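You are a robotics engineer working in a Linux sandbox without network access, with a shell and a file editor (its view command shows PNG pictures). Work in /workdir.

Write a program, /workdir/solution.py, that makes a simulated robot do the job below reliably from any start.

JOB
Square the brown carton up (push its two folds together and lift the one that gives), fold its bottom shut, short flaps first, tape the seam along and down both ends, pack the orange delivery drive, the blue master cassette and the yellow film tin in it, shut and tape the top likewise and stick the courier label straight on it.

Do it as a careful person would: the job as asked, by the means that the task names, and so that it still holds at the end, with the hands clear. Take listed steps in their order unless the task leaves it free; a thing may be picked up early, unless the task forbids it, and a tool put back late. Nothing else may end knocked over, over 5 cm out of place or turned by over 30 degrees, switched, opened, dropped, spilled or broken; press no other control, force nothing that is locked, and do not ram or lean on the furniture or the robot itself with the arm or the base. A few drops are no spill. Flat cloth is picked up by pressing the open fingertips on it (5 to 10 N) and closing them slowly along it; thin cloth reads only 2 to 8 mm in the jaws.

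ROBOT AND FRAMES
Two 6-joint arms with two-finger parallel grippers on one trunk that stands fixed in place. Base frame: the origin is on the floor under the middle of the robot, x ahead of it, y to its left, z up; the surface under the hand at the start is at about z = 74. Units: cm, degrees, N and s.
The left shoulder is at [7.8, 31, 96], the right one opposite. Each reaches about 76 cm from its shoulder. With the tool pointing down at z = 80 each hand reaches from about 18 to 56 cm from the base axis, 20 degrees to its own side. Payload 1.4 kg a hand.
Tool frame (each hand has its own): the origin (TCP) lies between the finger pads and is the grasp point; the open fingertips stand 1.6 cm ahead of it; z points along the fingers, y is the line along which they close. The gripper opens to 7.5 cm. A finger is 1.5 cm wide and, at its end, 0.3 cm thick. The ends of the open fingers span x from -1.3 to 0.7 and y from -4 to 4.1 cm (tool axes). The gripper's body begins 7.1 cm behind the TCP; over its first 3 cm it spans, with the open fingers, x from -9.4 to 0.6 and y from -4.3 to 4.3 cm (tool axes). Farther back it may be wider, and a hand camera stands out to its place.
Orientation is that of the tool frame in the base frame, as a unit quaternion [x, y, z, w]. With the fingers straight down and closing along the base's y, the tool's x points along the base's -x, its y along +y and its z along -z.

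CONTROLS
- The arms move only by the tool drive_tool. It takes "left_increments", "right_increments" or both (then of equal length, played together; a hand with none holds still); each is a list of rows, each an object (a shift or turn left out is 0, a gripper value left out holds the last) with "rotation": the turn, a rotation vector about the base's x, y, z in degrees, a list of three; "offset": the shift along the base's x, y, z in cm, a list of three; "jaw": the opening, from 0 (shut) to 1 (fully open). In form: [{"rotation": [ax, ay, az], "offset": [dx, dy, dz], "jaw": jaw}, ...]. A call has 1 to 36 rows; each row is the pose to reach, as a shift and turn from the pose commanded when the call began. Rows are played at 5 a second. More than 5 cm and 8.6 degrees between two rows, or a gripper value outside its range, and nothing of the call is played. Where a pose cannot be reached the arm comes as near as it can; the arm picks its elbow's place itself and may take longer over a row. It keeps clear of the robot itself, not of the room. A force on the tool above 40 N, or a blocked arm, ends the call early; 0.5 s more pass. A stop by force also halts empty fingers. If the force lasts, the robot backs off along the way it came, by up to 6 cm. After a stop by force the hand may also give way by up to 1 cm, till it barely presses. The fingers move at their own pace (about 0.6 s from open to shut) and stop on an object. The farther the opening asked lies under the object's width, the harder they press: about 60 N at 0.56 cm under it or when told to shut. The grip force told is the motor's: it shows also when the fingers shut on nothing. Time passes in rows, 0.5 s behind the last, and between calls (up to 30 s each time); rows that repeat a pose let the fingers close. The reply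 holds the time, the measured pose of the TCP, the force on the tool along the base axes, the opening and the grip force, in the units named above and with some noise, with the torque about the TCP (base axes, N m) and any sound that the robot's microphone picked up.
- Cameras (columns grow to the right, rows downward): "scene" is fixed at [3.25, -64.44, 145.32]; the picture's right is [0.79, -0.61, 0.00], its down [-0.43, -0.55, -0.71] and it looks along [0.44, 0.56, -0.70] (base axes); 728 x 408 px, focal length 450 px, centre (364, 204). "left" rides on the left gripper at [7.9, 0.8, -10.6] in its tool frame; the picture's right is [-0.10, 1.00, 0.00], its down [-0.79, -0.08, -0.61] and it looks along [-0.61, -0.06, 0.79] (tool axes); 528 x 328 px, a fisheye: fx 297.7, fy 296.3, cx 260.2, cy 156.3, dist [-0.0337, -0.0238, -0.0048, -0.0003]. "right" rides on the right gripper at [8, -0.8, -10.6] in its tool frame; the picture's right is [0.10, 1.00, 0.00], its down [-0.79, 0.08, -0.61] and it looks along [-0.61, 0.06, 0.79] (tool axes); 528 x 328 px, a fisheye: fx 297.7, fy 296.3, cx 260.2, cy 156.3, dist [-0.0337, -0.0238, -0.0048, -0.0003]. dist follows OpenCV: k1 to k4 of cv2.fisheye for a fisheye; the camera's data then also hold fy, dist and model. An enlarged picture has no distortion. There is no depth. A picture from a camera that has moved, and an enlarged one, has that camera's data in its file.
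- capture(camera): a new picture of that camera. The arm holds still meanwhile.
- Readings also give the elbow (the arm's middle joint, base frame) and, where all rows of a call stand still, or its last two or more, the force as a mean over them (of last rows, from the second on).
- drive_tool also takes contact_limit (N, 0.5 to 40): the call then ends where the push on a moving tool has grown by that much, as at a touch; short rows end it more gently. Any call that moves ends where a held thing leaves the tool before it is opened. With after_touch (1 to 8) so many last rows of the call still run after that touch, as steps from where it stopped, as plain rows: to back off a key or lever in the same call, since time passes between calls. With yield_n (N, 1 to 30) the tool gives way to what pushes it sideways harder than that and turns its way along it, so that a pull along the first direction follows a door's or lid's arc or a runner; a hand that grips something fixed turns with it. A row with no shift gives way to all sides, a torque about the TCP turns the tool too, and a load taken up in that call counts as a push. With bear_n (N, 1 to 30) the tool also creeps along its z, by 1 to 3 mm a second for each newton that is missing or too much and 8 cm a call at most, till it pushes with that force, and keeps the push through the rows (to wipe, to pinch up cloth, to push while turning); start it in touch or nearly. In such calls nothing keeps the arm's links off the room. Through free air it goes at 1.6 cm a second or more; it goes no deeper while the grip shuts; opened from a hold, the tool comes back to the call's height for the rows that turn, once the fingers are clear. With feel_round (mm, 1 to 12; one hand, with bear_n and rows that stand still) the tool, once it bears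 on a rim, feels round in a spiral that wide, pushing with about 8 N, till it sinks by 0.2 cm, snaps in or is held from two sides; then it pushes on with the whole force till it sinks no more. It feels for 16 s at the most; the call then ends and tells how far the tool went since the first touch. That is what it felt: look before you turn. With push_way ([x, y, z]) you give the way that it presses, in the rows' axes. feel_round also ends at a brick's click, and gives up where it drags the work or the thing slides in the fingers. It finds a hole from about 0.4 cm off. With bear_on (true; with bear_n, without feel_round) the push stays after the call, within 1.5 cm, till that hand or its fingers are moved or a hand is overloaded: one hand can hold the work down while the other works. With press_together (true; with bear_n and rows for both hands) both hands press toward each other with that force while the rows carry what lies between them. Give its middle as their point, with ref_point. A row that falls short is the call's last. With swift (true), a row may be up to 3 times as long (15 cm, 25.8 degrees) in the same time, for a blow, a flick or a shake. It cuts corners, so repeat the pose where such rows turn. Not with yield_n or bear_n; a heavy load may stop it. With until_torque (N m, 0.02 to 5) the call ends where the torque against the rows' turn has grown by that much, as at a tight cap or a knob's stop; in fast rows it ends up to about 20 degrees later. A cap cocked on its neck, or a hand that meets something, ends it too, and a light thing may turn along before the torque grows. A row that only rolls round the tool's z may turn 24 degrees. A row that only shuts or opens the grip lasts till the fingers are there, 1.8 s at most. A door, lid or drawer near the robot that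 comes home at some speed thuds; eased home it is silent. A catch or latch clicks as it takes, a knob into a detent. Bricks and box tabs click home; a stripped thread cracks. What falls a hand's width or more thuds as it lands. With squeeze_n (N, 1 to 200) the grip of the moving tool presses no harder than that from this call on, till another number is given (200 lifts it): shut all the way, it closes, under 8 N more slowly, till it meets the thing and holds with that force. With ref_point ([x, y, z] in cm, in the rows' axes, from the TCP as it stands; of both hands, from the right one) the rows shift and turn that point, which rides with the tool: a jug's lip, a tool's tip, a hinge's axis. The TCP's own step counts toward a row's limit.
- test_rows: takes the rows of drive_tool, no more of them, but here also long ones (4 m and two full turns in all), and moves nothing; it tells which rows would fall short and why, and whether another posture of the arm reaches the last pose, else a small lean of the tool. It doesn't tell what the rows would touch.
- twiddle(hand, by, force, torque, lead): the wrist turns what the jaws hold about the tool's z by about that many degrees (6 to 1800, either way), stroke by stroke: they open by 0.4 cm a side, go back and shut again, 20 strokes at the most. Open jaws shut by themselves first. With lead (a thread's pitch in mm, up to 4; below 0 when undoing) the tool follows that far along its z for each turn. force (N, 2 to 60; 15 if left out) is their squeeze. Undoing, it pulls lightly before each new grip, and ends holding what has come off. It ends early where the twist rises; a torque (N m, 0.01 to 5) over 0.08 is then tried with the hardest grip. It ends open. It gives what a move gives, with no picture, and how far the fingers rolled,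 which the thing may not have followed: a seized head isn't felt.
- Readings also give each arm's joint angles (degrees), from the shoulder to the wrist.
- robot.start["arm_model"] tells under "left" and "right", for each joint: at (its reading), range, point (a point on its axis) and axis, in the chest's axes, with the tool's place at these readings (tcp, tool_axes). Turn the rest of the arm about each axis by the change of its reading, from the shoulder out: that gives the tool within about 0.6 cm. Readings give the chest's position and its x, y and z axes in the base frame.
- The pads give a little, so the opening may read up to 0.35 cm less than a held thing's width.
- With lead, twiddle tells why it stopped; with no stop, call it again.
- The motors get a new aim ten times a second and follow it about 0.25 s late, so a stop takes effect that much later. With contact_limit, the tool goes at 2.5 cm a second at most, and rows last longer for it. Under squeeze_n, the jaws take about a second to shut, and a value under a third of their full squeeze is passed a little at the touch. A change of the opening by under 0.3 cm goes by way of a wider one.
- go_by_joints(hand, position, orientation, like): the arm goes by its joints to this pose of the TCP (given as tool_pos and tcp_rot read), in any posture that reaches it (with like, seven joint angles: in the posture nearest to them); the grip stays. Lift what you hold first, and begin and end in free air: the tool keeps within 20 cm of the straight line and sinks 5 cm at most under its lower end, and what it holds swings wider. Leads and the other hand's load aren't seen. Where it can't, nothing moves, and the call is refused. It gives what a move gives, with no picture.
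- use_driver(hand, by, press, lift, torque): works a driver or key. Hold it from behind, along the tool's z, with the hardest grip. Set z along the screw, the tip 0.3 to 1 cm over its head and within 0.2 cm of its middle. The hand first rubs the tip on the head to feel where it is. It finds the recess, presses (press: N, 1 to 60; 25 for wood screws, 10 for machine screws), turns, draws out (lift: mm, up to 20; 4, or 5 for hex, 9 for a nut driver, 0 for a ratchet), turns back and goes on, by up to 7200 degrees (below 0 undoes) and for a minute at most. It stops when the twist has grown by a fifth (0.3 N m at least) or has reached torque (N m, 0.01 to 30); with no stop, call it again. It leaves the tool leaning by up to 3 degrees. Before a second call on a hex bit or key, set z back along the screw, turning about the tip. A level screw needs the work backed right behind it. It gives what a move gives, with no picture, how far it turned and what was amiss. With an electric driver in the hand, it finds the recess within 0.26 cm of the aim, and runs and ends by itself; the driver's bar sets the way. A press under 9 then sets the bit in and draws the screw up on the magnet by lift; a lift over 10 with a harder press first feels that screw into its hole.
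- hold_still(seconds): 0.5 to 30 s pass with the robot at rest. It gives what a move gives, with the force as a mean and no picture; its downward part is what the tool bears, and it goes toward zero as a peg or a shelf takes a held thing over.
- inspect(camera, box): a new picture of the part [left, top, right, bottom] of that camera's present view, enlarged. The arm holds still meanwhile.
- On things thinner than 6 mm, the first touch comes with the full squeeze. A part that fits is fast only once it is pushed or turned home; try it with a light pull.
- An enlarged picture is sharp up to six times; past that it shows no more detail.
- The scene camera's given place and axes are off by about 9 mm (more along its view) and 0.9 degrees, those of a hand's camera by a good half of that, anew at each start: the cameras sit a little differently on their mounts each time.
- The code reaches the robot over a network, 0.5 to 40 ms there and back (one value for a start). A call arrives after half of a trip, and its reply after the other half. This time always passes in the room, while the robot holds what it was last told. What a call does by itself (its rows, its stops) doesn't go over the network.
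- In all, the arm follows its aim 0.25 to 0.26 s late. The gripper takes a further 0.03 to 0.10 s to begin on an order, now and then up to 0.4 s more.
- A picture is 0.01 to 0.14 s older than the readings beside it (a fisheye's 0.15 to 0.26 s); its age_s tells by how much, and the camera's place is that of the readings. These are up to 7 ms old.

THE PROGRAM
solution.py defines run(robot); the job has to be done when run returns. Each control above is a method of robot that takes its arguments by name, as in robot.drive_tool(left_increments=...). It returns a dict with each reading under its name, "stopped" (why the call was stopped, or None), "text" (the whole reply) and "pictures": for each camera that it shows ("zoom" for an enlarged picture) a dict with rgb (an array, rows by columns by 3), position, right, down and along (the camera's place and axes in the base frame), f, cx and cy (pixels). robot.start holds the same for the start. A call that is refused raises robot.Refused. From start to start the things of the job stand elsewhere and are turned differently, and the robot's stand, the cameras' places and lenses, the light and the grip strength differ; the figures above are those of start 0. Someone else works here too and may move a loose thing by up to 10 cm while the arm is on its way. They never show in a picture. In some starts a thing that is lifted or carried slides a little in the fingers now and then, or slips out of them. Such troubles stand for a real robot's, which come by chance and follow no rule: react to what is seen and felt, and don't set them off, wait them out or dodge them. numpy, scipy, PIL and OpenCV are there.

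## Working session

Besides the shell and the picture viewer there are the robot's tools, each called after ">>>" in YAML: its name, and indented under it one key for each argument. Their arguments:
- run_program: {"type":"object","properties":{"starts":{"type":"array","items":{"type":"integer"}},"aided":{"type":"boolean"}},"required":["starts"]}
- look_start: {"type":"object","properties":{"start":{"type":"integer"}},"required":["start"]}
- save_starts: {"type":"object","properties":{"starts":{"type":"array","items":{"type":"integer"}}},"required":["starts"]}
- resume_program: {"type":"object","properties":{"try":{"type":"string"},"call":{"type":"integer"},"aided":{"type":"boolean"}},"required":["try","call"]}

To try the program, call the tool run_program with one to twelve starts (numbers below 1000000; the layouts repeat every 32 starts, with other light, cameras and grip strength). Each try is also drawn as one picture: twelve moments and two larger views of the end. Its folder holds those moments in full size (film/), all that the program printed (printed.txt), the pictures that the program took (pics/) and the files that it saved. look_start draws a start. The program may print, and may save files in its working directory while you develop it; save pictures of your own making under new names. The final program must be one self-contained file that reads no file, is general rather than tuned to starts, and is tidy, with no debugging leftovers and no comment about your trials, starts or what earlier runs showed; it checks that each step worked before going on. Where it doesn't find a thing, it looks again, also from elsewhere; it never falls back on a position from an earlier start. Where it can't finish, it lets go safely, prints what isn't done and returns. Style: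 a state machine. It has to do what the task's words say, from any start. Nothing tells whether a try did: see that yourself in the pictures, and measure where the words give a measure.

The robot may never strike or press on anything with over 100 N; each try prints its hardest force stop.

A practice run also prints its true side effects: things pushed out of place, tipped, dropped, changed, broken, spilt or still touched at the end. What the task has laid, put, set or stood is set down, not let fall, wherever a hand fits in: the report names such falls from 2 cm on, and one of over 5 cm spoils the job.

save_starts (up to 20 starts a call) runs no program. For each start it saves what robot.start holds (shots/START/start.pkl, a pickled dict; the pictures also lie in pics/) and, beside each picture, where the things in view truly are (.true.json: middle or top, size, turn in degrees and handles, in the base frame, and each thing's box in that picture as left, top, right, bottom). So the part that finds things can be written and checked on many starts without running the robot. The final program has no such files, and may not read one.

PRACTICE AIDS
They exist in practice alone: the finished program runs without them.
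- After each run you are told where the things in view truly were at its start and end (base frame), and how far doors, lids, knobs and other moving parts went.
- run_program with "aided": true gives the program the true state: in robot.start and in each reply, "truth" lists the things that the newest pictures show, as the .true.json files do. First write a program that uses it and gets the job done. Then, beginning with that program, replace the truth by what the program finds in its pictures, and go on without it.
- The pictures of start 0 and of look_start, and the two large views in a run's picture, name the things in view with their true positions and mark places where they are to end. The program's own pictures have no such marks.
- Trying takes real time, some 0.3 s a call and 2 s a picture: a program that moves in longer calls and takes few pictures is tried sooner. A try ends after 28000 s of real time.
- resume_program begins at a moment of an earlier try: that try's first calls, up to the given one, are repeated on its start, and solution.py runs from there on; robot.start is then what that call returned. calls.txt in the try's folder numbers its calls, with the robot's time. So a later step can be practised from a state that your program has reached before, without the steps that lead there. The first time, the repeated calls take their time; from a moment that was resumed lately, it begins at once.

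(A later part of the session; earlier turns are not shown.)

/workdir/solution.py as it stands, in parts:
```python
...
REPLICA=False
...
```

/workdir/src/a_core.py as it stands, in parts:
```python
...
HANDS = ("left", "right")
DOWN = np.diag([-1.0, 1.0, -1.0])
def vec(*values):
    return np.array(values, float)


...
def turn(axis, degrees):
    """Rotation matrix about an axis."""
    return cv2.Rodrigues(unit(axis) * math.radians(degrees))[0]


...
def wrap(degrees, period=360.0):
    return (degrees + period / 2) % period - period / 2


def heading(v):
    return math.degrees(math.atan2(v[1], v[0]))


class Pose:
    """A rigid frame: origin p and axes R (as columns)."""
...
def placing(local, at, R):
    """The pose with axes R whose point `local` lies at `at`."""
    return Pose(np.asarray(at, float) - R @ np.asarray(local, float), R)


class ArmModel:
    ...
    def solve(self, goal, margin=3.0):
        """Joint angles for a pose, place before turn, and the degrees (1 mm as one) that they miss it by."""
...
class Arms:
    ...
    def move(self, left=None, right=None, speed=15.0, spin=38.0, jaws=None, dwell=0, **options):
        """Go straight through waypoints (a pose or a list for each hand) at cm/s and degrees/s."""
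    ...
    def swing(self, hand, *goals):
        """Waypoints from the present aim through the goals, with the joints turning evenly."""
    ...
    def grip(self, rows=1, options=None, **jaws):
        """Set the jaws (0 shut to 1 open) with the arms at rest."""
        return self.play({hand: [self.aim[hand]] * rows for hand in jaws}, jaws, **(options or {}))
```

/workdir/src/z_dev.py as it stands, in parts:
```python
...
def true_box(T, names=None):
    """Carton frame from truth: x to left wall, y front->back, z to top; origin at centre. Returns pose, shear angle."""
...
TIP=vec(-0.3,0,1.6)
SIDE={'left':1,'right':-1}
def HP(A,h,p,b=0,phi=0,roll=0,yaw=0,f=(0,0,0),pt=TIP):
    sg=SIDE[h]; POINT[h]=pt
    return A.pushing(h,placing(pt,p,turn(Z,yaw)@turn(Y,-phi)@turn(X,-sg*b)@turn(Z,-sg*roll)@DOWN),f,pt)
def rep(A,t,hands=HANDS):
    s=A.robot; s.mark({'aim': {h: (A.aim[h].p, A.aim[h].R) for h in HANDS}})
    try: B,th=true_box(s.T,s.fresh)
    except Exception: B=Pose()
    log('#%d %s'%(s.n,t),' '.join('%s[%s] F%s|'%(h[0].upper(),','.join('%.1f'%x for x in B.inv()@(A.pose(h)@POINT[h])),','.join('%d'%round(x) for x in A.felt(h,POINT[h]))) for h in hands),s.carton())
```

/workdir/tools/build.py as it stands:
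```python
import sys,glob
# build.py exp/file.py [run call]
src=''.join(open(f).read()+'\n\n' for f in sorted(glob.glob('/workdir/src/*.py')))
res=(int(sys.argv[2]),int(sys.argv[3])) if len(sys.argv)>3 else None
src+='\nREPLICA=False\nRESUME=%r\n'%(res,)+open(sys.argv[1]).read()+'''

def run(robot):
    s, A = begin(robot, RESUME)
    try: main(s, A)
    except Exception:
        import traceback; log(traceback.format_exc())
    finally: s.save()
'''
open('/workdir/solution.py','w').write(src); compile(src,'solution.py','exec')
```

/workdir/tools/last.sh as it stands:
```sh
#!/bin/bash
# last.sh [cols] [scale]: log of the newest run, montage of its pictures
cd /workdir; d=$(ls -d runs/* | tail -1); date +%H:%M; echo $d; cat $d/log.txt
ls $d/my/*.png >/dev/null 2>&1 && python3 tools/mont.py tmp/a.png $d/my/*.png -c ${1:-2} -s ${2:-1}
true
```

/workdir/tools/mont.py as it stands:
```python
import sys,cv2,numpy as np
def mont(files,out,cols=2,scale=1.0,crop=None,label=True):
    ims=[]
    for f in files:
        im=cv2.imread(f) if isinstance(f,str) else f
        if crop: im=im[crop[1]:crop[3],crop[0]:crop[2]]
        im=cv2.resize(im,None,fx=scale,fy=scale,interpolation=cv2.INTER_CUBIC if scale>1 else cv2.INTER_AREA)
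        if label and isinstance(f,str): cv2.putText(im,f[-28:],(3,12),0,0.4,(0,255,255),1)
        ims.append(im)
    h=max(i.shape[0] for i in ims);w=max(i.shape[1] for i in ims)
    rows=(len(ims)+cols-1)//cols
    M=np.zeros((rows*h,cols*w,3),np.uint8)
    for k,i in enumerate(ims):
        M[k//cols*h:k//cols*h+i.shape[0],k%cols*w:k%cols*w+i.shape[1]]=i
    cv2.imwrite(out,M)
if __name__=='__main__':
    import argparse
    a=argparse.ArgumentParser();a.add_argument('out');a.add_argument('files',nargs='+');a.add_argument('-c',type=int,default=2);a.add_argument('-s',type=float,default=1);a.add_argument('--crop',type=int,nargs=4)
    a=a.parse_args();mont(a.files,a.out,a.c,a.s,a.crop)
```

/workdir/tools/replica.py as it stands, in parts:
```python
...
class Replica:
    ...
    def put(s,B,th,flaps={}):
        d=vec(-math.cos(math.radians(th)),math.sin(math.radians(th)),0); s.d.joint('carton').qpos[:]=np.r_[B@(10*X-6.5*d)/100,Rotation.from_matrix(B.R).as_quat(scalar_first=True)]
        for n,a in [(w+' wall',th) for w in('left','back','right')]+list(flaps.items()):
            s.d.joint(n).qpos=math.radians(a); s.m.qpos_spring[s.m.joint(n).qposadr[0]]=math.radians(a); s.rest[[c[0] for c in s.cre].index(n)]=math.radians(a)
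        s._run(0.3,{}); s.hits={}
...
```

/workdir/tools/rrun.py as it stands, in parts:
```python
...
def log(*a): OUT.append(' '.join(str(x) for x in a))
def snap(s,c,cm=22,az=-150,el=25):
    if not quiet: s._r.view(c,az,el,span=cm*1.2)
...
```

```bash
cd /workdir && tools/last.sh 3 0.7
```

```text
05:16
runs/036_start7
{'name': 'red tape gun', 'centre': [46.1, -38.1, 76.9], 'size': [30.7, 12.5, 5.8], 'yaw': 63.0, 'tilt': 0, 'foot_top_z': [74.0, 79.8], 'handles': [[43.4, -47.2, 76.9]]}
#179 t270 down L 46.0,-14.2,92.5 r3 F-2,1,2 w0.0| R 53.5,-14.1,95.8 r1 F-1,0,1 w4.5|  
   label [49.9, -14.3, 91.3] -98.0 6 [90.4, 92.3] 
#180 t273 hold L 46.1,-14.3,92.5 r3 F-1,1,2 w0.0| R 53.0,-14.3,91.8 r11 F-2,0,11 w2.3|  
   label [49.9, -14.3, 91.3] -98.0 6 [90.4, 92.2] 
#182 t274 open L 46.1,-14.2,92.5 r2 F0,0,1 w1.1| R 52.9,-14.2,91.7 r10 F-2,0,11 w2.3|  
   label [49.8, -14.2, 90.9] -97.0 1 [90.4, 91.5] 
#183 t276 back L 44.0,-14.1,92.6 r1 F1,0,0 w1.1| R 52.9,-14.2,91.7 r10 F-2,0,11 w2.3|  
   label [49.8, -14.2, 90.5] -97.0 2 [90.4, 90.6] 
#184 t277 back L 42.0,-14.0,92.6 r1 F2,0,0 w1.1| R 52.9,-14.2,91.7 r10 F-2,0,11 w2.3|  
   label [49.8, -14.2, 90.5] -97.0 1 [90.4, 90.6] 
#185 t278 back L 39.0,-13.8,92.6 r2 F2,-1,0 w1.1| R 52.9,-14.2,91.7 r10 F-2,0,11 w2.3|  
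   label [49.8, -14.2, 90.5] -97.0 1 [90.4, 90.6] 
#187 t281 away L 34.7,6.5,98.8 r1 F1,0,0 w1.1| R 52.9,-14.2,91.7 r10 F-2,0,11 w2.3|  
   label [49.8, -14.2, 90.5] -97.0 1 [90.4, 90.6] 
#188 t286 pressed L 34.7,6.5,98.8 r1 F1,0,0 w1.1| R 45.3,-13.9,96.9 r0 F1,1,-2 w2.3|  
   label [50.2, -14.0, 90.5] -98.0 1 [90.4, 90.6] 
#189 t286 end L 34.7,6.5,98.8 r1 F1,0,0 w1.1| R 45.3,-13.9,96.9 r0 F1,1,-2 w2.3|  box 49.1,-14.0,85.4 y-94 r-0 p180 th87 bot 89/89/89/89
```

View /workdir/tmp/a.png

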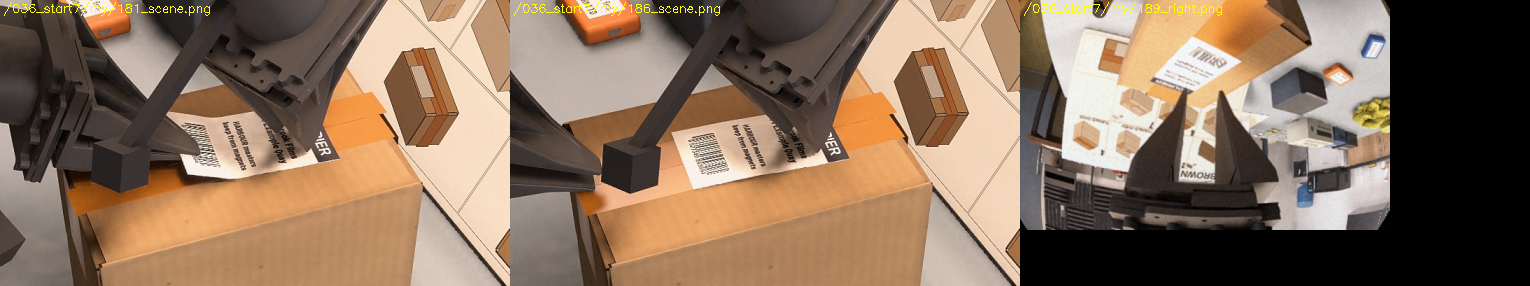

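```bash
cd /workdir
for e in e6 e11 e12 e13 e16; do echo "--- $e"; cat exp/$e.py; done; cat runs/020*/log.txt runs/026*/log.txt
```

```text
--- e6
TIP=vec(-0.3,0,1.6)
def main(s,A):
    B,th=true_box(s.T); log(B.p,th)
    u=-B.R[:,0]; u[2]=0; u=unit(u); w=np.cross(Z,u); Rz=np.array([w,-u,Z]).T
    def E(ang): return u*math.cos(math.radians(ang))+Z*math.sin(math.radians(ang))
    a=B.p-10*u-6.5*E(th)
    def H(h,p,b,phi=12,f=(0,0,0)):
        sg=1 if h=='left' else -1
        return A.pushing(h,placing(TIP,p,Rz@turn(Y,-phi)@turn(X,-sg*b)@DOWN),f,TIP)
    def at(th,fl,out=0,f=0,lv=2.5):
        n=E(th-90); c,sn=math.cos(math.radians(fl)),math.sin(math.radians(fl)); o=-w*(4.45+lv*c+0.5*sn)
        return dict(left=H('left',a+2.5*E(th)+o+n*(lv*sn-0.6*c-out),25,f=f*E(25)),right=H('right',a+20*u+11.5*E(th)+o-n*(lv*sn-0.6*c-out),max(25,105-th),f=-f*E(25)))
    A.move(left=A.aim['left'].shifted(8*Z),right=A.aim['right'].shifted(3*Z))
    k=at(th,0,2); A.move(left=k['left'].shifted(5*Z),right=k['right'].shifted(6*Z)); A.move(**k,speed=8); show(A,'near')
    for t in (48,62,76,90):
        A.move(**at(t,0,f=2.5),speed=4); show(A,'th%d'%t)
    snap(s,B.p,16)
    for fl in (30,60,90):
        A.move(**at(90,fl,f=1.5),speed=4); show(A,'fl%d'%fl)
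    snap(s,B.p,16)
    A.move(left=A.aim['left'].shifted(-6*w),right=A.aim['right'].shifted(-6*w),speed=4); show(A,'off'); snap(s,B.p,16)
    s.capture(camera='right')
--- e11
def main(s,A):
    l=A.pose('left')@TIP; r=A.pose('right')@TIP; m=(l+r)/2; d0=(r-l)/2; n=np.linalg.norm(d0); d1=n*unit(vec(2.7,-10,0))
    def hold(p,d,phi,b=48,f=3,yaw=0,fz=0):
        return {h:HP(A,h,p-SIDE[h]*d,b,phi,0,yaw,SIDE[h]*f*unit(d)+fz*Z) for h in HANDS}
    end=vec(41,-9,95.2)
    for k in (0.3,0.6,0.85,1):
        A.move(**hold(m+(end-m)*k,n*unit(d0+(d1-d0)*k*k),30-15*k,yaw=8-8*k),speed=6); rep(A,'k%.1f'%k)
    end[2]=93.2; A.move(**hold(end,d1,15),speed=4); rep(A,'down'); snap(s,end-8*Z,16)
    for a in (20,40,60,80,92):
        c,sn=math.cos(math.radians(a)),math.sin(math.radians(a)); p=end.copy(); p[2]=89.7+3.5*c+0.5*sn
        A.move(**hold(p,d1+3.5*sn*Y,15,48-a*0.25,f=5*c,fz=-4*sn),speed=4); rep(A,'a%d'%a)
    snap(s,end-8*Z,16)
    A.move(**{h:A.aim[h].shifted(vec(0,SIDE[h]*8,7)) for h in HANDS},speed=5); rep(A,'off'); snap(s,end-8*Z,16)
--- e12
def main(s,A):
    def at(B,a,f,out=0,lv=5.6):
        yaw=heading(B.R[:,0])-90; v=B.R[:,0]; w=np.cross(v,Z); c,sn=math.cos(math.radians(a)),math.sin(math.radians(a)); o={}
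        for h in HANDS:
            e=SIDE[h]*v; n=c*e+sn*Z
            o[h]=HP(A,h,B.p+10.17*e+4.45*Z+lv*(c*Z-sn*e)+(0.4+out)*n-(1+SIDE[h]*0.7)*w,np.interp(a,(25,90,130),(40,18,12)),20,0,yaw,-f*n)
        return o
    def go(K,sp=6): A.move(**{h:[k[h] for k in K] for h in HANDS},speed=sp)
    for top in (70,90,110,130):
        B,th=true_box(s.T,s.fresh); a0=s.T['right bottom flap']['now']
        go([at(B,a0,0,3),at(B,a0,0,0.5)],10)
        go([at(B,a,min(0.27*(a-a0),3+0.07*a)) for a in np.linspace(a0,top,6)]); rep(A,'top%d'%top)
        if top==130: snap(s,B.p+4*Z,13); s.capture(camera='right')
        go([at(B,a,0) for a in np.linspace(top,top-40,4)]+[at(B,top-40,0,2)]); rep(A,'rest')
    snap(s,B.p+4*Z,13)
--- e13
def main(s,A):
    if REPLICA:
        A.move(left=HP(A,'left',(40,10,99),20,15),right=HP(A,'right',(40,-25,99),20,15)); s._r.put(Pose((40.8,-8.7,85.5),turn(Z,96)@turn(X,180)),87,{'left bottom flap':110,'right bottom flap':110}); A.grip(left=0,right=0)
    B,th=true_box(s.T,s.fresh); yaw=heading(B.R[:,0]); c=B.p.copy(); c[2]=95.3
    A.move(left=[A.aim['left'].shifted(vec(0,5,4)),HP(A,'left',(42,18,97),30,15)],right=[A.aim['right'].shifted(4*Z)])
    def pinch(c,yaw,dz=0): return Pose(c+turn(Z,yaw)@vec(0,-6.67,dz),turn(Z,yaw)@DOWN)
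    A.move(right=pinch(c,yaw,4),jaws={'right':0.5}); A.move(right=pinch(c,yaw),speed=6); A.grip(right=0); rep(A,'pinch',['right'])
    c=vec(44,-14,95.5)
    A.move(right=pinch(c,0),spin=30); rep(A,'turned',['right']); A.grip(right=0.4); A.move(right=pinch(c,0,4)); rep(A,'off',['right'])
    B,th=true_box(s.T,s.fresh)
    def at(a,f,out=0,lv=5.4):
        yaw=wrap(heading(B.R[:,0]),180); w=turn(Z,yaw)@X; v=turn(Z,yaw)@Y; c,sn=math.cos(math.radians(a)),math.sin(math.radians(a)); o={}
        for h in HANDS:
            e=SIDE[h]*v; n=c*e+sn*Z
            o[h]=HP(A,h,B.p+6.67*e+4.8*Z+lv*(c*Z-sn*e)+(0.4+out)*n,np.interp(a,(0,90),(48,28)),15,0,yaw,-f*n)
        return o
    def go(K,sp=6,**k): A.move(**{h:[k[h] for k in K] for h in HANDS},speed=sp,**k)
    go([at(0,0,4,8)],12,jaws={'right':0}); go([at(0,0,3),at(0,0,0.5)],8)
    for a in (10,20,30,40,50,70,85,95):
        go([at(a,min(5,0.3*a))],4); rep(A,'a%d'%a)
    snap(s,B.p+4*Z,13)
    A.move(right=[at(a,0)['right'] for a in (90,70,50,30)],speed=6); rep(A,'right off'); snap(s,B.p+4*Z,13)
--- e16
def main(s,A):
    B,th=true_box(s.T,s.fresh); yaw=heading(B.R[:,0]); c=B.p.copy(); c[2]=95.3
    A.move(left=[A.aim['left'].shifted(vec(0,3,7)),HP(A,'left',(42,18,97),30,15)],right=[A.aim['right'].shifted(7*Z)])
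    def pinch(c,yaw,dz=0): return Pose(c+turn(Z,yaw)@vec(0,-6.67,dz),turn(Z,yaw)@DOWN)
    A.move(right=pinch(c,yaw,4),jaws={'right':0.5}); A.move(right=pinch(c,yaw),speed=6); A.grip(right=0); rep(A,'pinch',['right'])
    c=vec(44,-8,95.5)
    A.move(right=pinch(c,-15),spin=30); rep(A,'turned',['right']); A.grip(right=0.4); A.move(right=pinch(c,-15,4)); rep(A,'off',['right'])
    B,th=true_box(s.T,s.fresh)
    def at(a,f,out=0,lv=5.4,du=0):
        yaw=wrap(heading(B.R[:,0]),180); w=turn(Z,yaw)@X; v=turn(Z,yaw)@Y; c,sn=math.cos(math.radians(a)),math.sin(math.radians(a)); o={}
        for h in HANDS:
            e=SIDE[h]*v; n=c*e+sn*Z
            o[h]=HP(A,h,B.p+6.67*e+4.8*Z+lv*(c*Z-sn*e)+(0.4+out)*n+SIDE[h]*du*w,np.interp(a,(0,90),(48,28)),15,0,yaw,-f*n)
        return o
    def go(K,sp=6,**k): A.move(**{h:[k[h] for k in K] for h in HANDS},speed=sp,**k)
    go([at(0,0,4,8)],12,jaws={'right':0}); go([at(0,0,3,-2,4),at(0,0,0.5,-2,4)],8)
    for f in (2,3,4,5,6,7): go([at(0,f,0,-2,4)],3); rep(A,'square %d'%f)
    go([at(0,0,3,-2,4)]); rep(A,'free'); B,th=true_box(s.T,s.fresh); go([at(0,0,3),at(0,0,0.5)],8)
    for a in (10,20,30,40,50,70):
        go([at(a,min(5,0.3*a))],4); rep(A,'a%d'%a)
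#35 k0.3 L[9.6,-1.0,-8.3] F1,0,-2| R[-10.3,2.5,-8.1] F0,-2,0| box 48.5,-8.6,83.8 y9 r-11 p96 th82 bot 4/4/0/0
#36 k0.6 L[9.7,-0.9,-8.3] F0,1,-3| R[-10.3,2.4,-8.1] F1,-2,0| box 48.1,-8.6,85.8 y8 r-7 p112 th82 bot 5/5/0/0
#37 k0.8 L[9.8,-1.0,-8.4] F0,1,-2| R[-10.2,2.1,-8.0] F1,-2,0| box 46.6,-8.4,87.0 y8 r-2 p133 th82 bot 5/5/0/0
#38 k1.0 L[9.8,-1.1,-8.6] F0,1,-2| R[-10.3,1.8,-7.8] F1,-3,0| box 40.5,-9.4,86.8 y7 r-4 p-178 th81 bot 5/4/0/0
#39 down L[9.7,-1.0,-8.4] F0,4,1| R[-10.1,1.7,-8.0] F1,-4,1| box 40.8,-9.1,85.5 y8 r-1 p-180 th80 bot 5/7/0/0
#41 a20 L[9.1,-1.1,-8.3] F-2,6,4| R[-9.4,1.8,-7.9] F1,-6,3| box 40.8,-9.0,85.4 y8 r0 p180 th80 bot 15/16/0/0
#42 a40 L[8.3,-1.2,-8.0] F-2,7,6| R[-8.6,2.0,-7.6] F0,-6,5| box 40.8,-9.0,85.4 y8 r0 p180 th80 bot 28/31/-2/-2
#43 a60 L[7.7,-1.4,-7.6] F-2,7,9| R[-8.1,2.2,-7.4] F0,-6,9| box 40.8,-9.0,85.4 y8 r0 p-180 th80 bot 40/40/-4/-4 top 0/0/0/1
#44 a80 L[7.4,-1.4,-7.2] F-2,6,11| R[-7.7,2.3,-7.1] F-2,-6,12| box 41.0,-9.1,85.4 y8 r0 p-180 th81 bot 48/50/-6/-6 top 0/0/0/2
#45 a92 L[7.2,-1.4,-7.0] F-2,5,13| R[-7.5,2.3,-6.8] F-3,-5,13| box 41.2,-9.1,85.4 y8 r0 p180 th82 bot 53/55/-6/-7 top 0/0/0/3
#47 off L[16.0,-0.6,-9.3] F0,-1,-2| R[-15.0,-0.0,-10.2] F0,0,-1| box 40.6,-9.1,85.4 y9 r0 p180 th80 bot 24/28/-1/-2 top 0/0/1/3?
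#65 pinch R[0.8,6.5,-8.6] F0,0,1| box 41.0,-9.5,85.4 y7 r-0 p180 th87 bot 102/103/-1/3 top 0/0/1/0
#66 turned R[-0.2,6.1,-8.2] F1,0,0| box 44.4,-8.2,85.8 y-103 r-2 p-179 th87 bot 102/103/-1/0 top 0/0/1/0
#68 off R[-0.1,6.4,-12.2] F0,0,-1| box 44.2,-8.2,85.4 y-103 r0 p180 th87 bot 102/102/-1/0 top 0/0/1/0
#71 square 2 L[3.6,-6.4,-3.4] F0,1,0| R[-4.2,6.7,-3.2] F0,-1,0| box 44.2,-8.2,85.4 y-103 r0 p180 th87 bot 102/102/-1/0 top 0/0/1/0
#72 square 3 L[3.6,-6.3,-3.4] F1,1,0| R[-4.2,6.6,-3.2] F-1,-2,0| box 44.2,-8.2,85.4 y-103 r0 p180 th87 bot 99/99/-1/0 top 0/0/1/0
#73 square 4 L[3.5,-6.3,-3.5] F1,2,0| R[-4.1,6.7,-3.3] F-1,-1,0| box 44.2,-8.2,85.4 y-105 r0 p180 th87 bot 99/99/-1/0 top 0/0/1/0
#74 square 5 L[3.5,-6.3,-3.5] F1,2,0| R[-4.1,6.7,-3.3] F-1,-2,0| box 44.1,-8.2,85.4 y-107 r-0 p-180 th87 bot 93/90/-1/0 top 0/0/1/0
#75 square 6 L[3.4,-6.3,-3.5] F2,2,0| R[-4.1,6.6,-3.3] F-2,-3,0| box 44.1,-8.3,85.4 y-109 r0 p-180 th87 bot 89/86/-1/0 top 0/0/1/0
#76 square 7 L[3.3,-6.3,-3.6] F2,3,0| R[-3.9,6.7,-3.3] F-2,-3,0| box 44.1,-8.3,85.5 y-112 r-0 p-180 th89 bot 89/86/-1/0 top 0/0/1/0
#77 free L[2.9,-10.5,-2.8] F0,0,0| R[-2.5,10.2,-2.9] F0,1,0| box 44.0,-8.2,85.4 y-110 r0 p180 th87 bot 89/86/-1/0 top 0/0/1/0
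#79 a10 L[-0.2,-5.8,-9.9] F1,2,0| R[-0.3,6.3,-10.5] F-1,-3,1| box 44.2,-8.1,85.4 y-110 r0 p180 th87 bot 89/86/5/4 top 0/0/1/0
#80 a20 L[-0.3,-5.3,-9.8] F1,5,2| R[-0.3,5.4,-10.4] F-2,-5,3| box 44.2,-8.0,85.4 y-110 r0 p180 th87 bot 89/86/11/12 top 0/0/1/0
#81 a30 L[-0.3,-5.0,-9.7] F1,6,4| R[-0.3,4.8,-10.2] F-3,-7,5| box 44.2,-8.0,85.4 y-110 r0 p180 th88 bot 89/87/14/19 top 0/0/1/0
#82 a40 L[-0.3,-4.3,-9.5] F1,7,5| R[-0.3,4.0,-9.9] F-4,-6,7| box 44.2,-8.0,85.4 y-110 r0 p180 th88 bot 89/87/22/29 top 0/0/1/0
#83 a50 L[-0.3,-3.4,-9.1] F1,6,6| R[-0.3,3.1,-9.3] F-3,-5,7| box 44.2,-8.2,85.4 y-110 r0 p180 th88 bot 89/88/35/42 top 0/0/0/1
#84 a70 L[-0.3,-2.1,-7.8] F1,4,7| R[-0.3,1.9,-7.6] F-2,-3,7| box 44.2,-8.2,85.4 y-110 r0 p180 th88 bot 89/88/60/68 top 0/0/0/1
```

```bash
cd /workdir && cat > exp/e25.py <<'E'
def main(s,A):
    if REPLICA:
        A.move(left=HP(A,'left',(35,7,99),20,15),right=HP(A,'right',(45,-14,97),0,35)); m=s._r.m
        for w in('left','right','front','back'): m.joint(w+' bottom flap').range[:]=(1.56,1.575)
        m.joint('left wall').range[:]=(1.54,1.56)
        s._r.put(Pose((49.1,-14,85.5),turn(Z,-4)@turn(X,180)),89,{w+' bottom flap':90 for w in('left','right','front','back')}); A.grip(left=0,right=0)
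    B,th=true_box(s.T,s.fresh); yaw=heading(B.R[:,0]); c0=B.p*vec(1,1,0); c1=vec(42,-6,0)
    def top(c,yaw,z,f=0): return {h:HP(A,h,c+turn(Z,yaw)@vec(-5.5,4.2,0)*SIDE[h]+(90.4+z)*Z,25,25,0,0,-f*Z) for h in HANDS}
    def go(K,sp=6,**k): A.move(**{h:[x[h] for x in K] for h in HANDS},speed=sp,**k)
    k=top(c0,yaw,5); A.move(**{h:A.swing(h,k[h]) for h in HANDS},jaws={'left':0,'right':0})
    go([top(c0,yaw,0.5),top(c0,yaw,0.5,5)]); rep(A,'on')
    go([top(c0+t*(c1-c0),yaw+t*(-95-yaw),0.5,5) for t in np.linspace(0,1,10)]); rep(A,'turned')
    go([top(c1,-93,0.5),top(c1,-93,5)]); rep(A,'off')
    B,th=true_box(s.T,s.fresh); yaw=wrap(heading(B.R[:,0])-90,180); Rz=turn(Z,yaw); c=B.p*vec(1,1,0)
    def ends(x,z,out=0,f=0): return {h:HP(A,h,c+Rz@vec(x,SIDE[h]*(10.6+out),z),48,15,0,yaw,-SIDE[h]*f*Rz@Y) for h in HANDS}
    go([ends(-2,96,5)],15); 
    if not REPLICA: snap(s,B.p,14)
    go([ends(-2,77.8,3)],15); go([ends(-2,77.8),ends(-2,77.8,0,4)],4); rep(A,'grip')
    for x,z in ((-1,81),(1,84),(1,86),(1,89),(1,92)): go([ends(x,z,0,4)],5); rep(A,'z%d'%z)
    snap(s,B.p,18)
    go([ends(1,86.8,0,4)],4); rep(A,'down'); go([ends(1,86.8,0,0),ends(1,87,3),ends(1,95,5)],5); rep(A,'off'); snap(s,B.p,18)
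E
python3 tools/rrun.py exp/e25.py 7 | cut -c1-150; python3 tools/build.py exp/e25.py 36 188
```

```text
== 7 mu 1.15 tor 0.001 fr 1.15 crease 1.02 mass 0.07 mut 0.475
#4 on L[-5.7,-4.5,-5.3] F0,0,5| R[5.2,4.2,-5.3] F0,0,5| box 49.1,-14.0,85.4 y-94 r0 p-180 th88 bot 90/90/90/90
#5 turned L[-5.4,-5.9,-5.3] F-2,0,6| R[3.0,4.9,-5.3] F2,-4,5| box 42.2,-8.3,85.4 y-157 r0 p180 th88 bot 90/90/90/90 top 0/0/3/0
#6 off L[-5.2,-6.5,-9.7] F0,-1,-1| R[1.6,5.3,-9.7] F1,0,-1| box 42.0,-8.1,85.4 y-160 r0 p-180 th88 bot 90/90/90/90
#9 grip L[-10.3,1.9,7.2] F-2,5,2| R[10.2,2.1,7.7] F1,-3,0| box 42.1,-8.1,85.5 y-160 r-0 p179 th88 bot 90/90/90/90 top 4/4/0/0
#10 z81 L[-10.4,1.7,7.4] F0,1,-2| R[10.2,1.9,7.9] F1,-3,0| box 45.4,-6.9,87.2 y-159 r0 p156 th88 bot 90/90/90/90 top 4/4/0/0
#11 z84 L[-10.4,0.9,7.5] F0,1,-2| R[10.2,1.0,7.9] F1,-3,1| box 49.7,-5.2,81.7 y-158 r-0 p78 th88 bot 89/89/89/89 top 5/4/0/0
#12 z86 L[-10.4,0.8,7.4] F0,1,-2| R[10.2,0.9,7.9] F1,-2,0| box 49.1,-5.3,82.3 y-158 r-1 p68 th88 bot 89/89/89/89 top 4/4/0/0
#13 z89 L[-10.3,0.6,7.0] F0,1,-1| R[10.1,0.9,7.7] F1,-2,-1| box 45.9,-6.4,82.3 y-160 r-3 p33 th88 bot 89/89/89/89 top 5/4/0/0
#14 z92 L[-10.3,0.7,6.9] F0,1,-1| R[10.1,1.0,8.0] F1,-2,-1| box 42.2,-7.5,84.4 y-161 r-4 p2 th88 bot 89/89/89/89 top 5/4/0/0
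#15 down L[-10.3,0.7,6.9] F-2,4,1| R[10.1,1.0,8.0] F1,-3,1| box 42.2,-7.6,79.7 y-161 r-4 p1 th88 bot 89/89/89/89 top 6/4/0/0
#16 off L[-14.8,0.5,15.7] F1,-2,-2| R[16.1,1.4,15.8] F0,1,-1| box 41.9,-7.4,79.0 y-161 r0 p-0 th88 bot 90/90/90/90
```

>>> resume_program:
  try: "036_start7"
  call: 188
  aided: true

```text
start 7: the program ran to its end; ended at 315 s after 17 calls; force stops 0; side effects: none; picture: runs/037_start7/film.png
truly, at the start (base frame, cm): brown carton middle [38.5, -2.8, 74.2], turned -79.0 degrees; orange delivery drive middle [51.6, 28.0, 75.0], turned -88.0 degrees; brown carton inside top [34.4, -3.6, 80.8], turned -79.0 degrees; blue master cassette middle [37.4, 24.3, 74.8], turned -139.0 degrees; yellow film tin middle [60.0, 6.1, 75.0], turned -176.0 degrees; courier label middle [59.3, 22.2, 81.5], turned -86.0 degrees; brown carton front bottom flap middle [30.5, -4.3, 74.2], turned to 0.0 degrees (shut 90.0, open 0.0); brown carton back bottom flap middle [32.9, -17.1, 75.0], turned to 0.0 degrees (shut 90.0, open 0.0); brown carton left bottom flap middle [30.2, -0.8, 74.8], turned to 0.0 degrees (shut 90.0, open 0.0); brown carton back wall middle [40.9, -15.5, 75.0], turned to 178.0 degrees (shut 90.0, open 0.0); brown carton left wall middle [37.8, 0.7, 74.8], turned to 2.0 degrees (shut 90.0, open 0.0); brown carton right bottom flap middle [34.0, -20.4, 74.4], turned to -0.0 degrees (shut 90.0, open 0.0); brown carton right wall middle [41.6, -19.0, 74.4], turned to 2.0 degrees (shut 90.0, open 0.0); brown carton front top flap middle [46.5, -1.2, 74.2], turned to 0.0 degrees (shut 90.0, open 0.0); brown carton left top flap middle [45.4, 2.1, 74.8], turned to 0.0 degrees (shut 90.0, open 0.0); brown carton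 back top flap middle [48.9, -14.0, 75.0], turned to 0.0 degrees (shut 90.0, open 0.0)
truly, at the end (base frame, cm): brown carton middle [36.3, -10.9, 79.1], turned 111.0 degrees; orange delivery drive middle [51.6, 28.0, 75.0], turned -88.0 degrees; blue master cassette middle [37.4, 24.3, 74.8], turned -139.0 degrees; yellow film tin middle [60.0, 6.1, 75.0], turned -176.0 degrees; courier label middle [42.8, -9.4, 74.0], turned 24.0 degrees; brown carton right top flap middle [38.9, 1.1, 86.8], turned to 1.4 degrees (shut 90.0, open 0.0); brown carton left top flap middle [46.0, -17.8, 86.9], turned to 1.5 degrees (shut 90.0, open 0.0); brown carton right wall middle [38.9, 1.2, 79.1], turned to 87.4 degrees (shut 90.0, open 0.0); brown carton left wall middle [46.0, -17.9, 79.1], turned to 87.4 degrees (shut 90.0, open 0.0); brown carton back top flap middle [48.7, -5.7, 87.2], turned to -0.7 degrees (shut 90.0, open 0.0); brown carton front top flap middle [36.4, -10.9, 87.3], turned to 1.3 degrees (shut 90.0, open 0.0); brown carton right bottom flap middle [40.2, -1.9, 74.7], turned to 89.6 degrees (shut 90.0, open 0.0); red tape gun middle [46.1, -38.1, 76.9], turned 63.0 degrees; brown carton left bottom flap middle [44.7, -14.8, 74.7], turned to 89.6 degrees (shut 90.0, open 0.0); brown carton back wall middle [48.6, -5.7, 79.1], turned to 92.6 degrees (shut 90.0, open 0.0); brown carton back bottom flap middle [45.5, -6.9, 74.3], turned to 89.6 degrees (shut 90.0, open 0.0)
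truly, parts that move: brown carton front bottom flap turns from 90 (shut) to 0 (open) degrees: 0 at the start, 0 to 89.4 on the way, 89.4 at the end; brown carton back bottom flap turns from 90 (shut) to 0 (open) degrees: 0 at the start, 0 to 90 on the way, 89.6 at the end; brown carton left bottom flap turns from 90 (shut) to 0 (open) degrees: 0 at the start, 0 to 89.6 on the way, 89.6 at the end; brown carton back wall turns from 90 (shut) to 0 (open) degrees: 178 at the start, 92.5 to 178 on the way, 92.6 at the end; brown carton left wall turns from 90 (shut) to 0 (open) degrees: 2 at the start, 2 to 87.5 on the way, 87.4 at the end; brown carton right bottom flap turns from 90 (shut) to 0 (open) degrees: -0 at the start, -0 to 89.6 on the way, 89.6 at the end; brown carton right wall turns from 90 (shut) to 0 (open) degrees: 2 at the start, 2 to 87.5 on the way, 87.4 at the end; brown carton front top flap turns from 90 (shut) to 0 (open) degrees: 0 at the start, 0 to 1.3 on the way, 1.3 at the end
```

```bash
cd /workdir && tools/last.sh 2 0.8 | sed 's/bot 89.89.89...//'
```

```text
05:21
runs/037_start7
#190 on L[-5.5,-4.4,-6.1] F-1,1,7| R[5.6,4.2,-5.9] F-1,-1,6| box 49.1,-14.1,85.4 y-94 r0 p180 th87 
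#191 turned L[-5.4,-5.8,-5.7] F-2,0,7| R[1.3,4.4,-6.4] F1,-3,7| box 42.6,-8.8,85.4 y-153 r0 p-180 th87 
#192 off L[-5.4,-6.5,-9.3] F1,-2,-2| R[0.4,6.0,-9.7] F1,1,-1| box 42.7,-8.5,85.4 y-156 r0 p180 th87 
#196 grip L[-9.7,1.9,6.7] F-2,4,2| R[9.8,2.3,7.5] F1,-2,0| box 42.7,-8.4,85.5 y-156 r-0 p180 th87 9 top 2/2/0/0
#197 z81 L[-9.8,1.9,6.9] F1,-2,-3| R[9.8,2.1,7.6] F0,-1,-1| box 45.7,-7.0,87.1 y-155 r0 p158 th87 9 top 2/2/0/0
#198 z84 L[-9.8,1.7,7.9] F0,-1,-2| R[9.8,1.9,7.5] F1,-2,0| box 50.3,-5.1,81.5 y-157 r-0 p82 th87  top 3/3/0/0
#199 z86 L[-9.7,1.6,8.1] F0,-1,-2| R[9.8,1.9,7.4] F1,-1,-1| box 49.7,-5.3,82.2 y-158 r-1 p72 th87  top 3/3/0/0
#200 z89 L[-9.8,1.2,8.1] F1,-1,-3| R[9.8,1.8,7.4] F1,-1,-1| box 46.7,-6.7,82.0 y-159 r-0 p37 th87  top 3/3/0/0
#201 z92 L[-9.8,1.0,8.5] F0,0,-2| R[9.8,2.0,8.1] F0,-1,-1| box 44.1,-7.6,83.6 y-160 r-1 p15 th87  top 3/3/0/0
#203 down L[-9.7,0.8,8.5] F-1,3,1| R[9.7,1.9,7.9] F1,-1,0| box 42.5,-8.3,79.3 y-160 r-0 p2 th87  top 4/3/1/0
#204 off L[-15.4,0.1,15.4] F2,-3,-2| R[15.8,2.6,15.5] F0,1,-1| box 42.4,-8.3,79.1 y-160 r-0 p-0 th87 9 top 1/1/1/0
```

View /workdir/tmp/a.png

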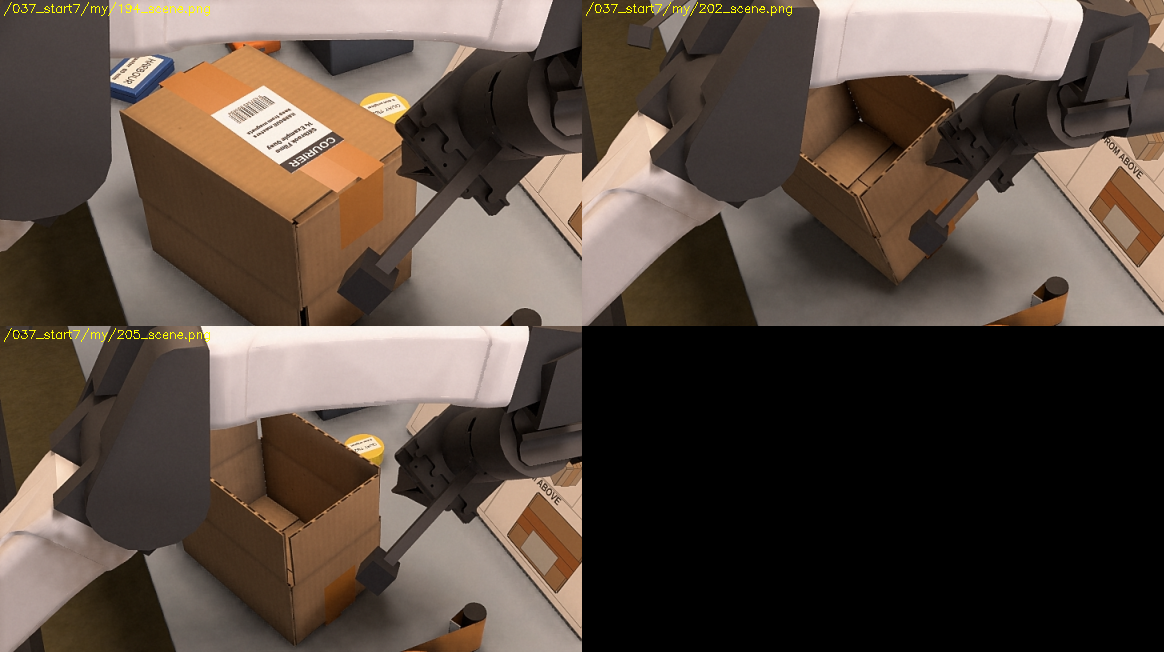

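```bash
cd /workdir
python3 tools/mont.py tmp/a.png $(for i in 1 2 3 4 5 6 8 9 10 11; do echo shots/$i/pics/000_scene.png; done) -c 3 -s 0.66
```

```text
(no output)
```

View /workdir/tmp/a.png

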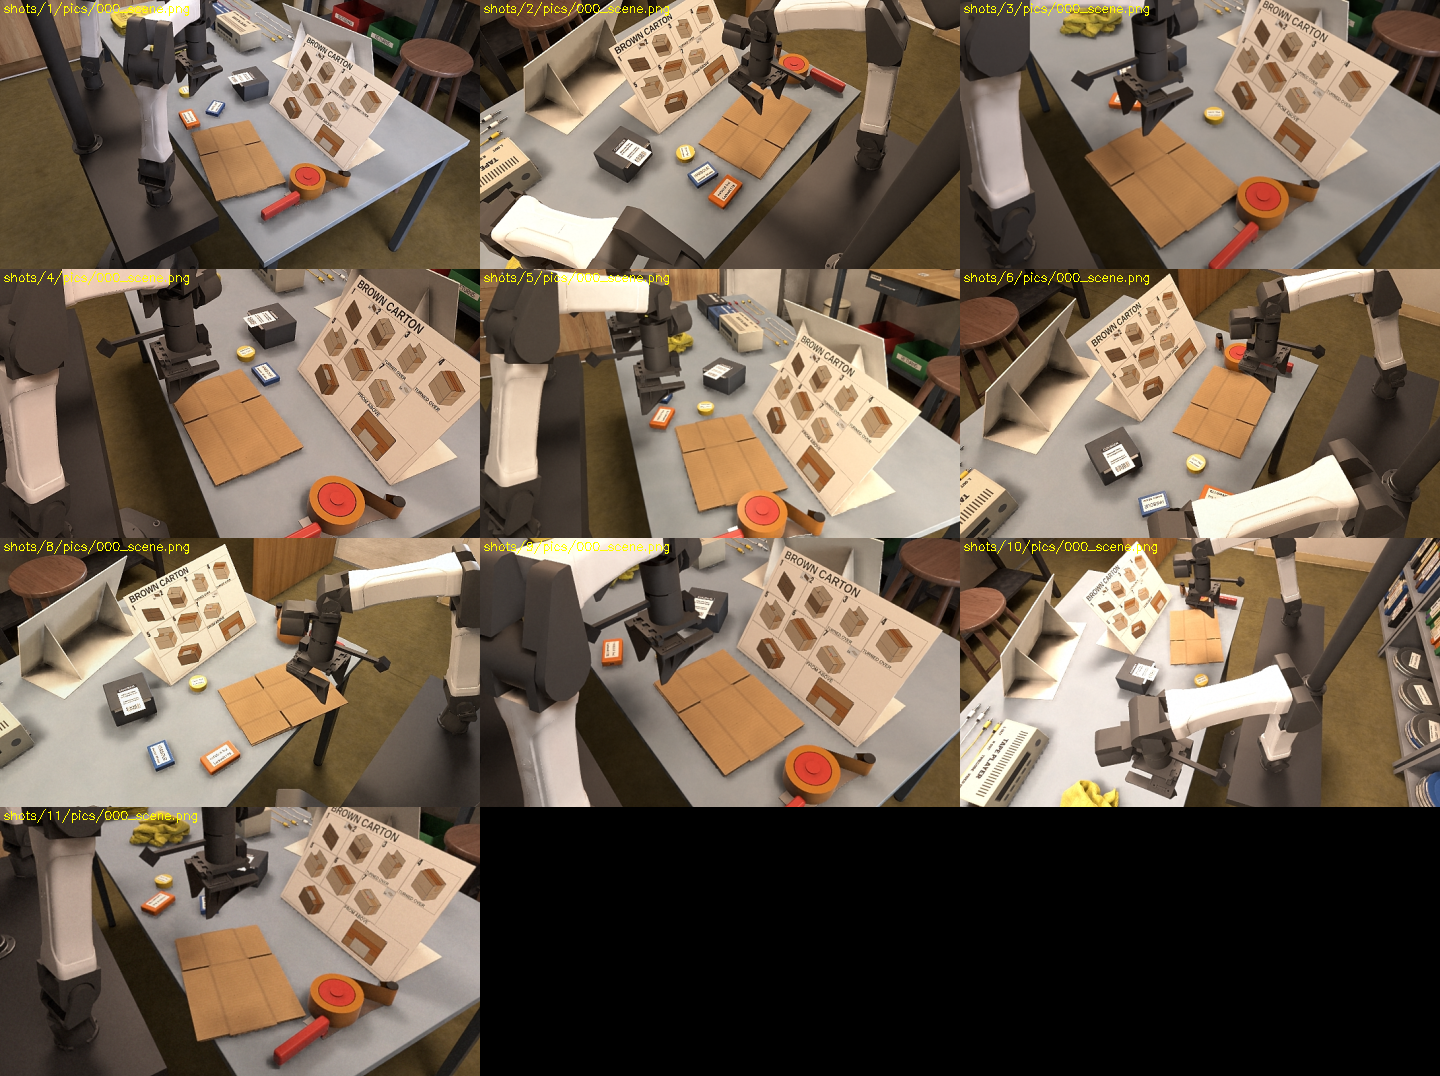

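```bash
cd /workdir && cat > exp/e26.py <<'E'
def viewing(target,dist,yaw,phi,b=0):
    R=turn(Z,yaw)@turn(Y,-phi)@turn(X,b)@DOWN
    return placing(vec(8,0,-10.6)+dist*(turn(Y,-22)@Z),target,R)
def main(s,A):
    t=s.T['carton']; c=np.array(t['centre'])+turn(Z,t['yaw'])@X*6.5
    park={h:placing(TIP,(28,42*SIDE[h],98),turn(Y,-15)@DOWN) for h in HANDS}
    A.move(**park)
    for h in HANDS:
        sg=SIDE[h]
        for dist,yaw,phi,b in ((42,-20,10,0),(40,-50,12,0),(40,-85,5,0),(38,-85,-20,0),(40,-50,12,0),(42,-10,15,-25),(42,-10,15,-45),(42,-20,10,0)):
            if h=='right': yaw+=10
            else: yaw-=15
            P=viewing(c,dist,sg*yaw,phi,sg*b); q,miss=A.model[h].solve(P)
            A.move(**{h:A.swing(h,P)},dwell=2); log(h,P.p,q.round(),round(miss,1))
            if not REPLICA: s.capture(camera=h)
        A.move(**{h:A.swing(h,park[h])})
    if not REPLICA: s.capture(camera='scene')
E
python3 tools/rrun.py exp/e26.py 1 3 8 -q -h;  python3 tools/rrun.py exp/e26.py 3; python3 tools/build.py exp/e26.py
```

```text
1 #5 stopped: force stop left ; #6 stopped: force stop left
3 #4 stopped: force stop left ; #5 stopped: force stop left ; #6 stopped: force stop left
8 #3 stopped: force stop left ; #4 stopped: force stop left ; #5 stopped: force stop left ; #6 stopped: force stop left ; #9 stopped: force stop left
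== 3 mu 1.15 tor 0.001 fr 1.15 crease 1.02 mass 0.07 mut 0.475
left [ 28.09 -13.03 100.74] [62. 44. 36. 79. 94. 26.] 11.8
left [33.14 -9.04 98.63] [55. 46. 38. 79. 88. -9.] 5.3
  #4 stopped: force stop left
left [ 39.97 -11.1   99.95] [ 53.  54.  22.  79.  87. -48.] 22.5
  #5 stopped: force stop left
left [ 37.91 -22.75  99.45] [ 66.  65.  14.  62. 107. -54.] 58.8
  #6 stopped: force stop left
left [33.14 -9.04 98.63] [55. 46. 38. 79. 88. -9.] 5.3
left [30.62 -3.4  96.98] [44. 20. 87. 51. 71. 20.] 0.0
left [35.35  3.29 91.53] [25. 26. 98. 41. 45.  0.] 0.0
left [ 28.09 -13.03 100.74] [62. 44. 36. 79. 94. 26.] 11.8
right [ 26.01 -22.4  100.74] [ 20. -12. 108.  74.  92.  10.] 0.0
right [ 28.9  -28.16  98.63] [  6. -10. 112.  69.  83. -34.] 0.0
right [ 35.96 -29.18  99.95] [  7.   8.  91.  79.  85. -68.] 0.2
right [ 39.02 -17.75  99.45] [ 33.  22.  78.  79. 106. -45.] 16.3
right [ 28.9  -28.16  98.63] [  6. -10. 112.  69.  83. -34.] 0.0
right [ 24.24 -32.2   96.98] [-26. -15. 122.  71.  61. -29.] 0.0
right [ 25.7  -40.27  91.53] [-47.  18. 110.  79.  52. -61.] 2.6
right [ 26.01 -22.4  100.74] [ 20. -12. 108.  74.  92.  10.] 0.0
```

```bash
cd /workdir && sed -i 's/else: yaw-=15/else: yaw-=15; phi=max(phi,0)+(18 if b==0 else 0)/' exp/e26.py && python3 tools/rrun.py exp/e26.py 1 3 9 4 -q -h; python3 tools/build.py exp/e26.py
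```

```text
1 
3 
9 
4 
```

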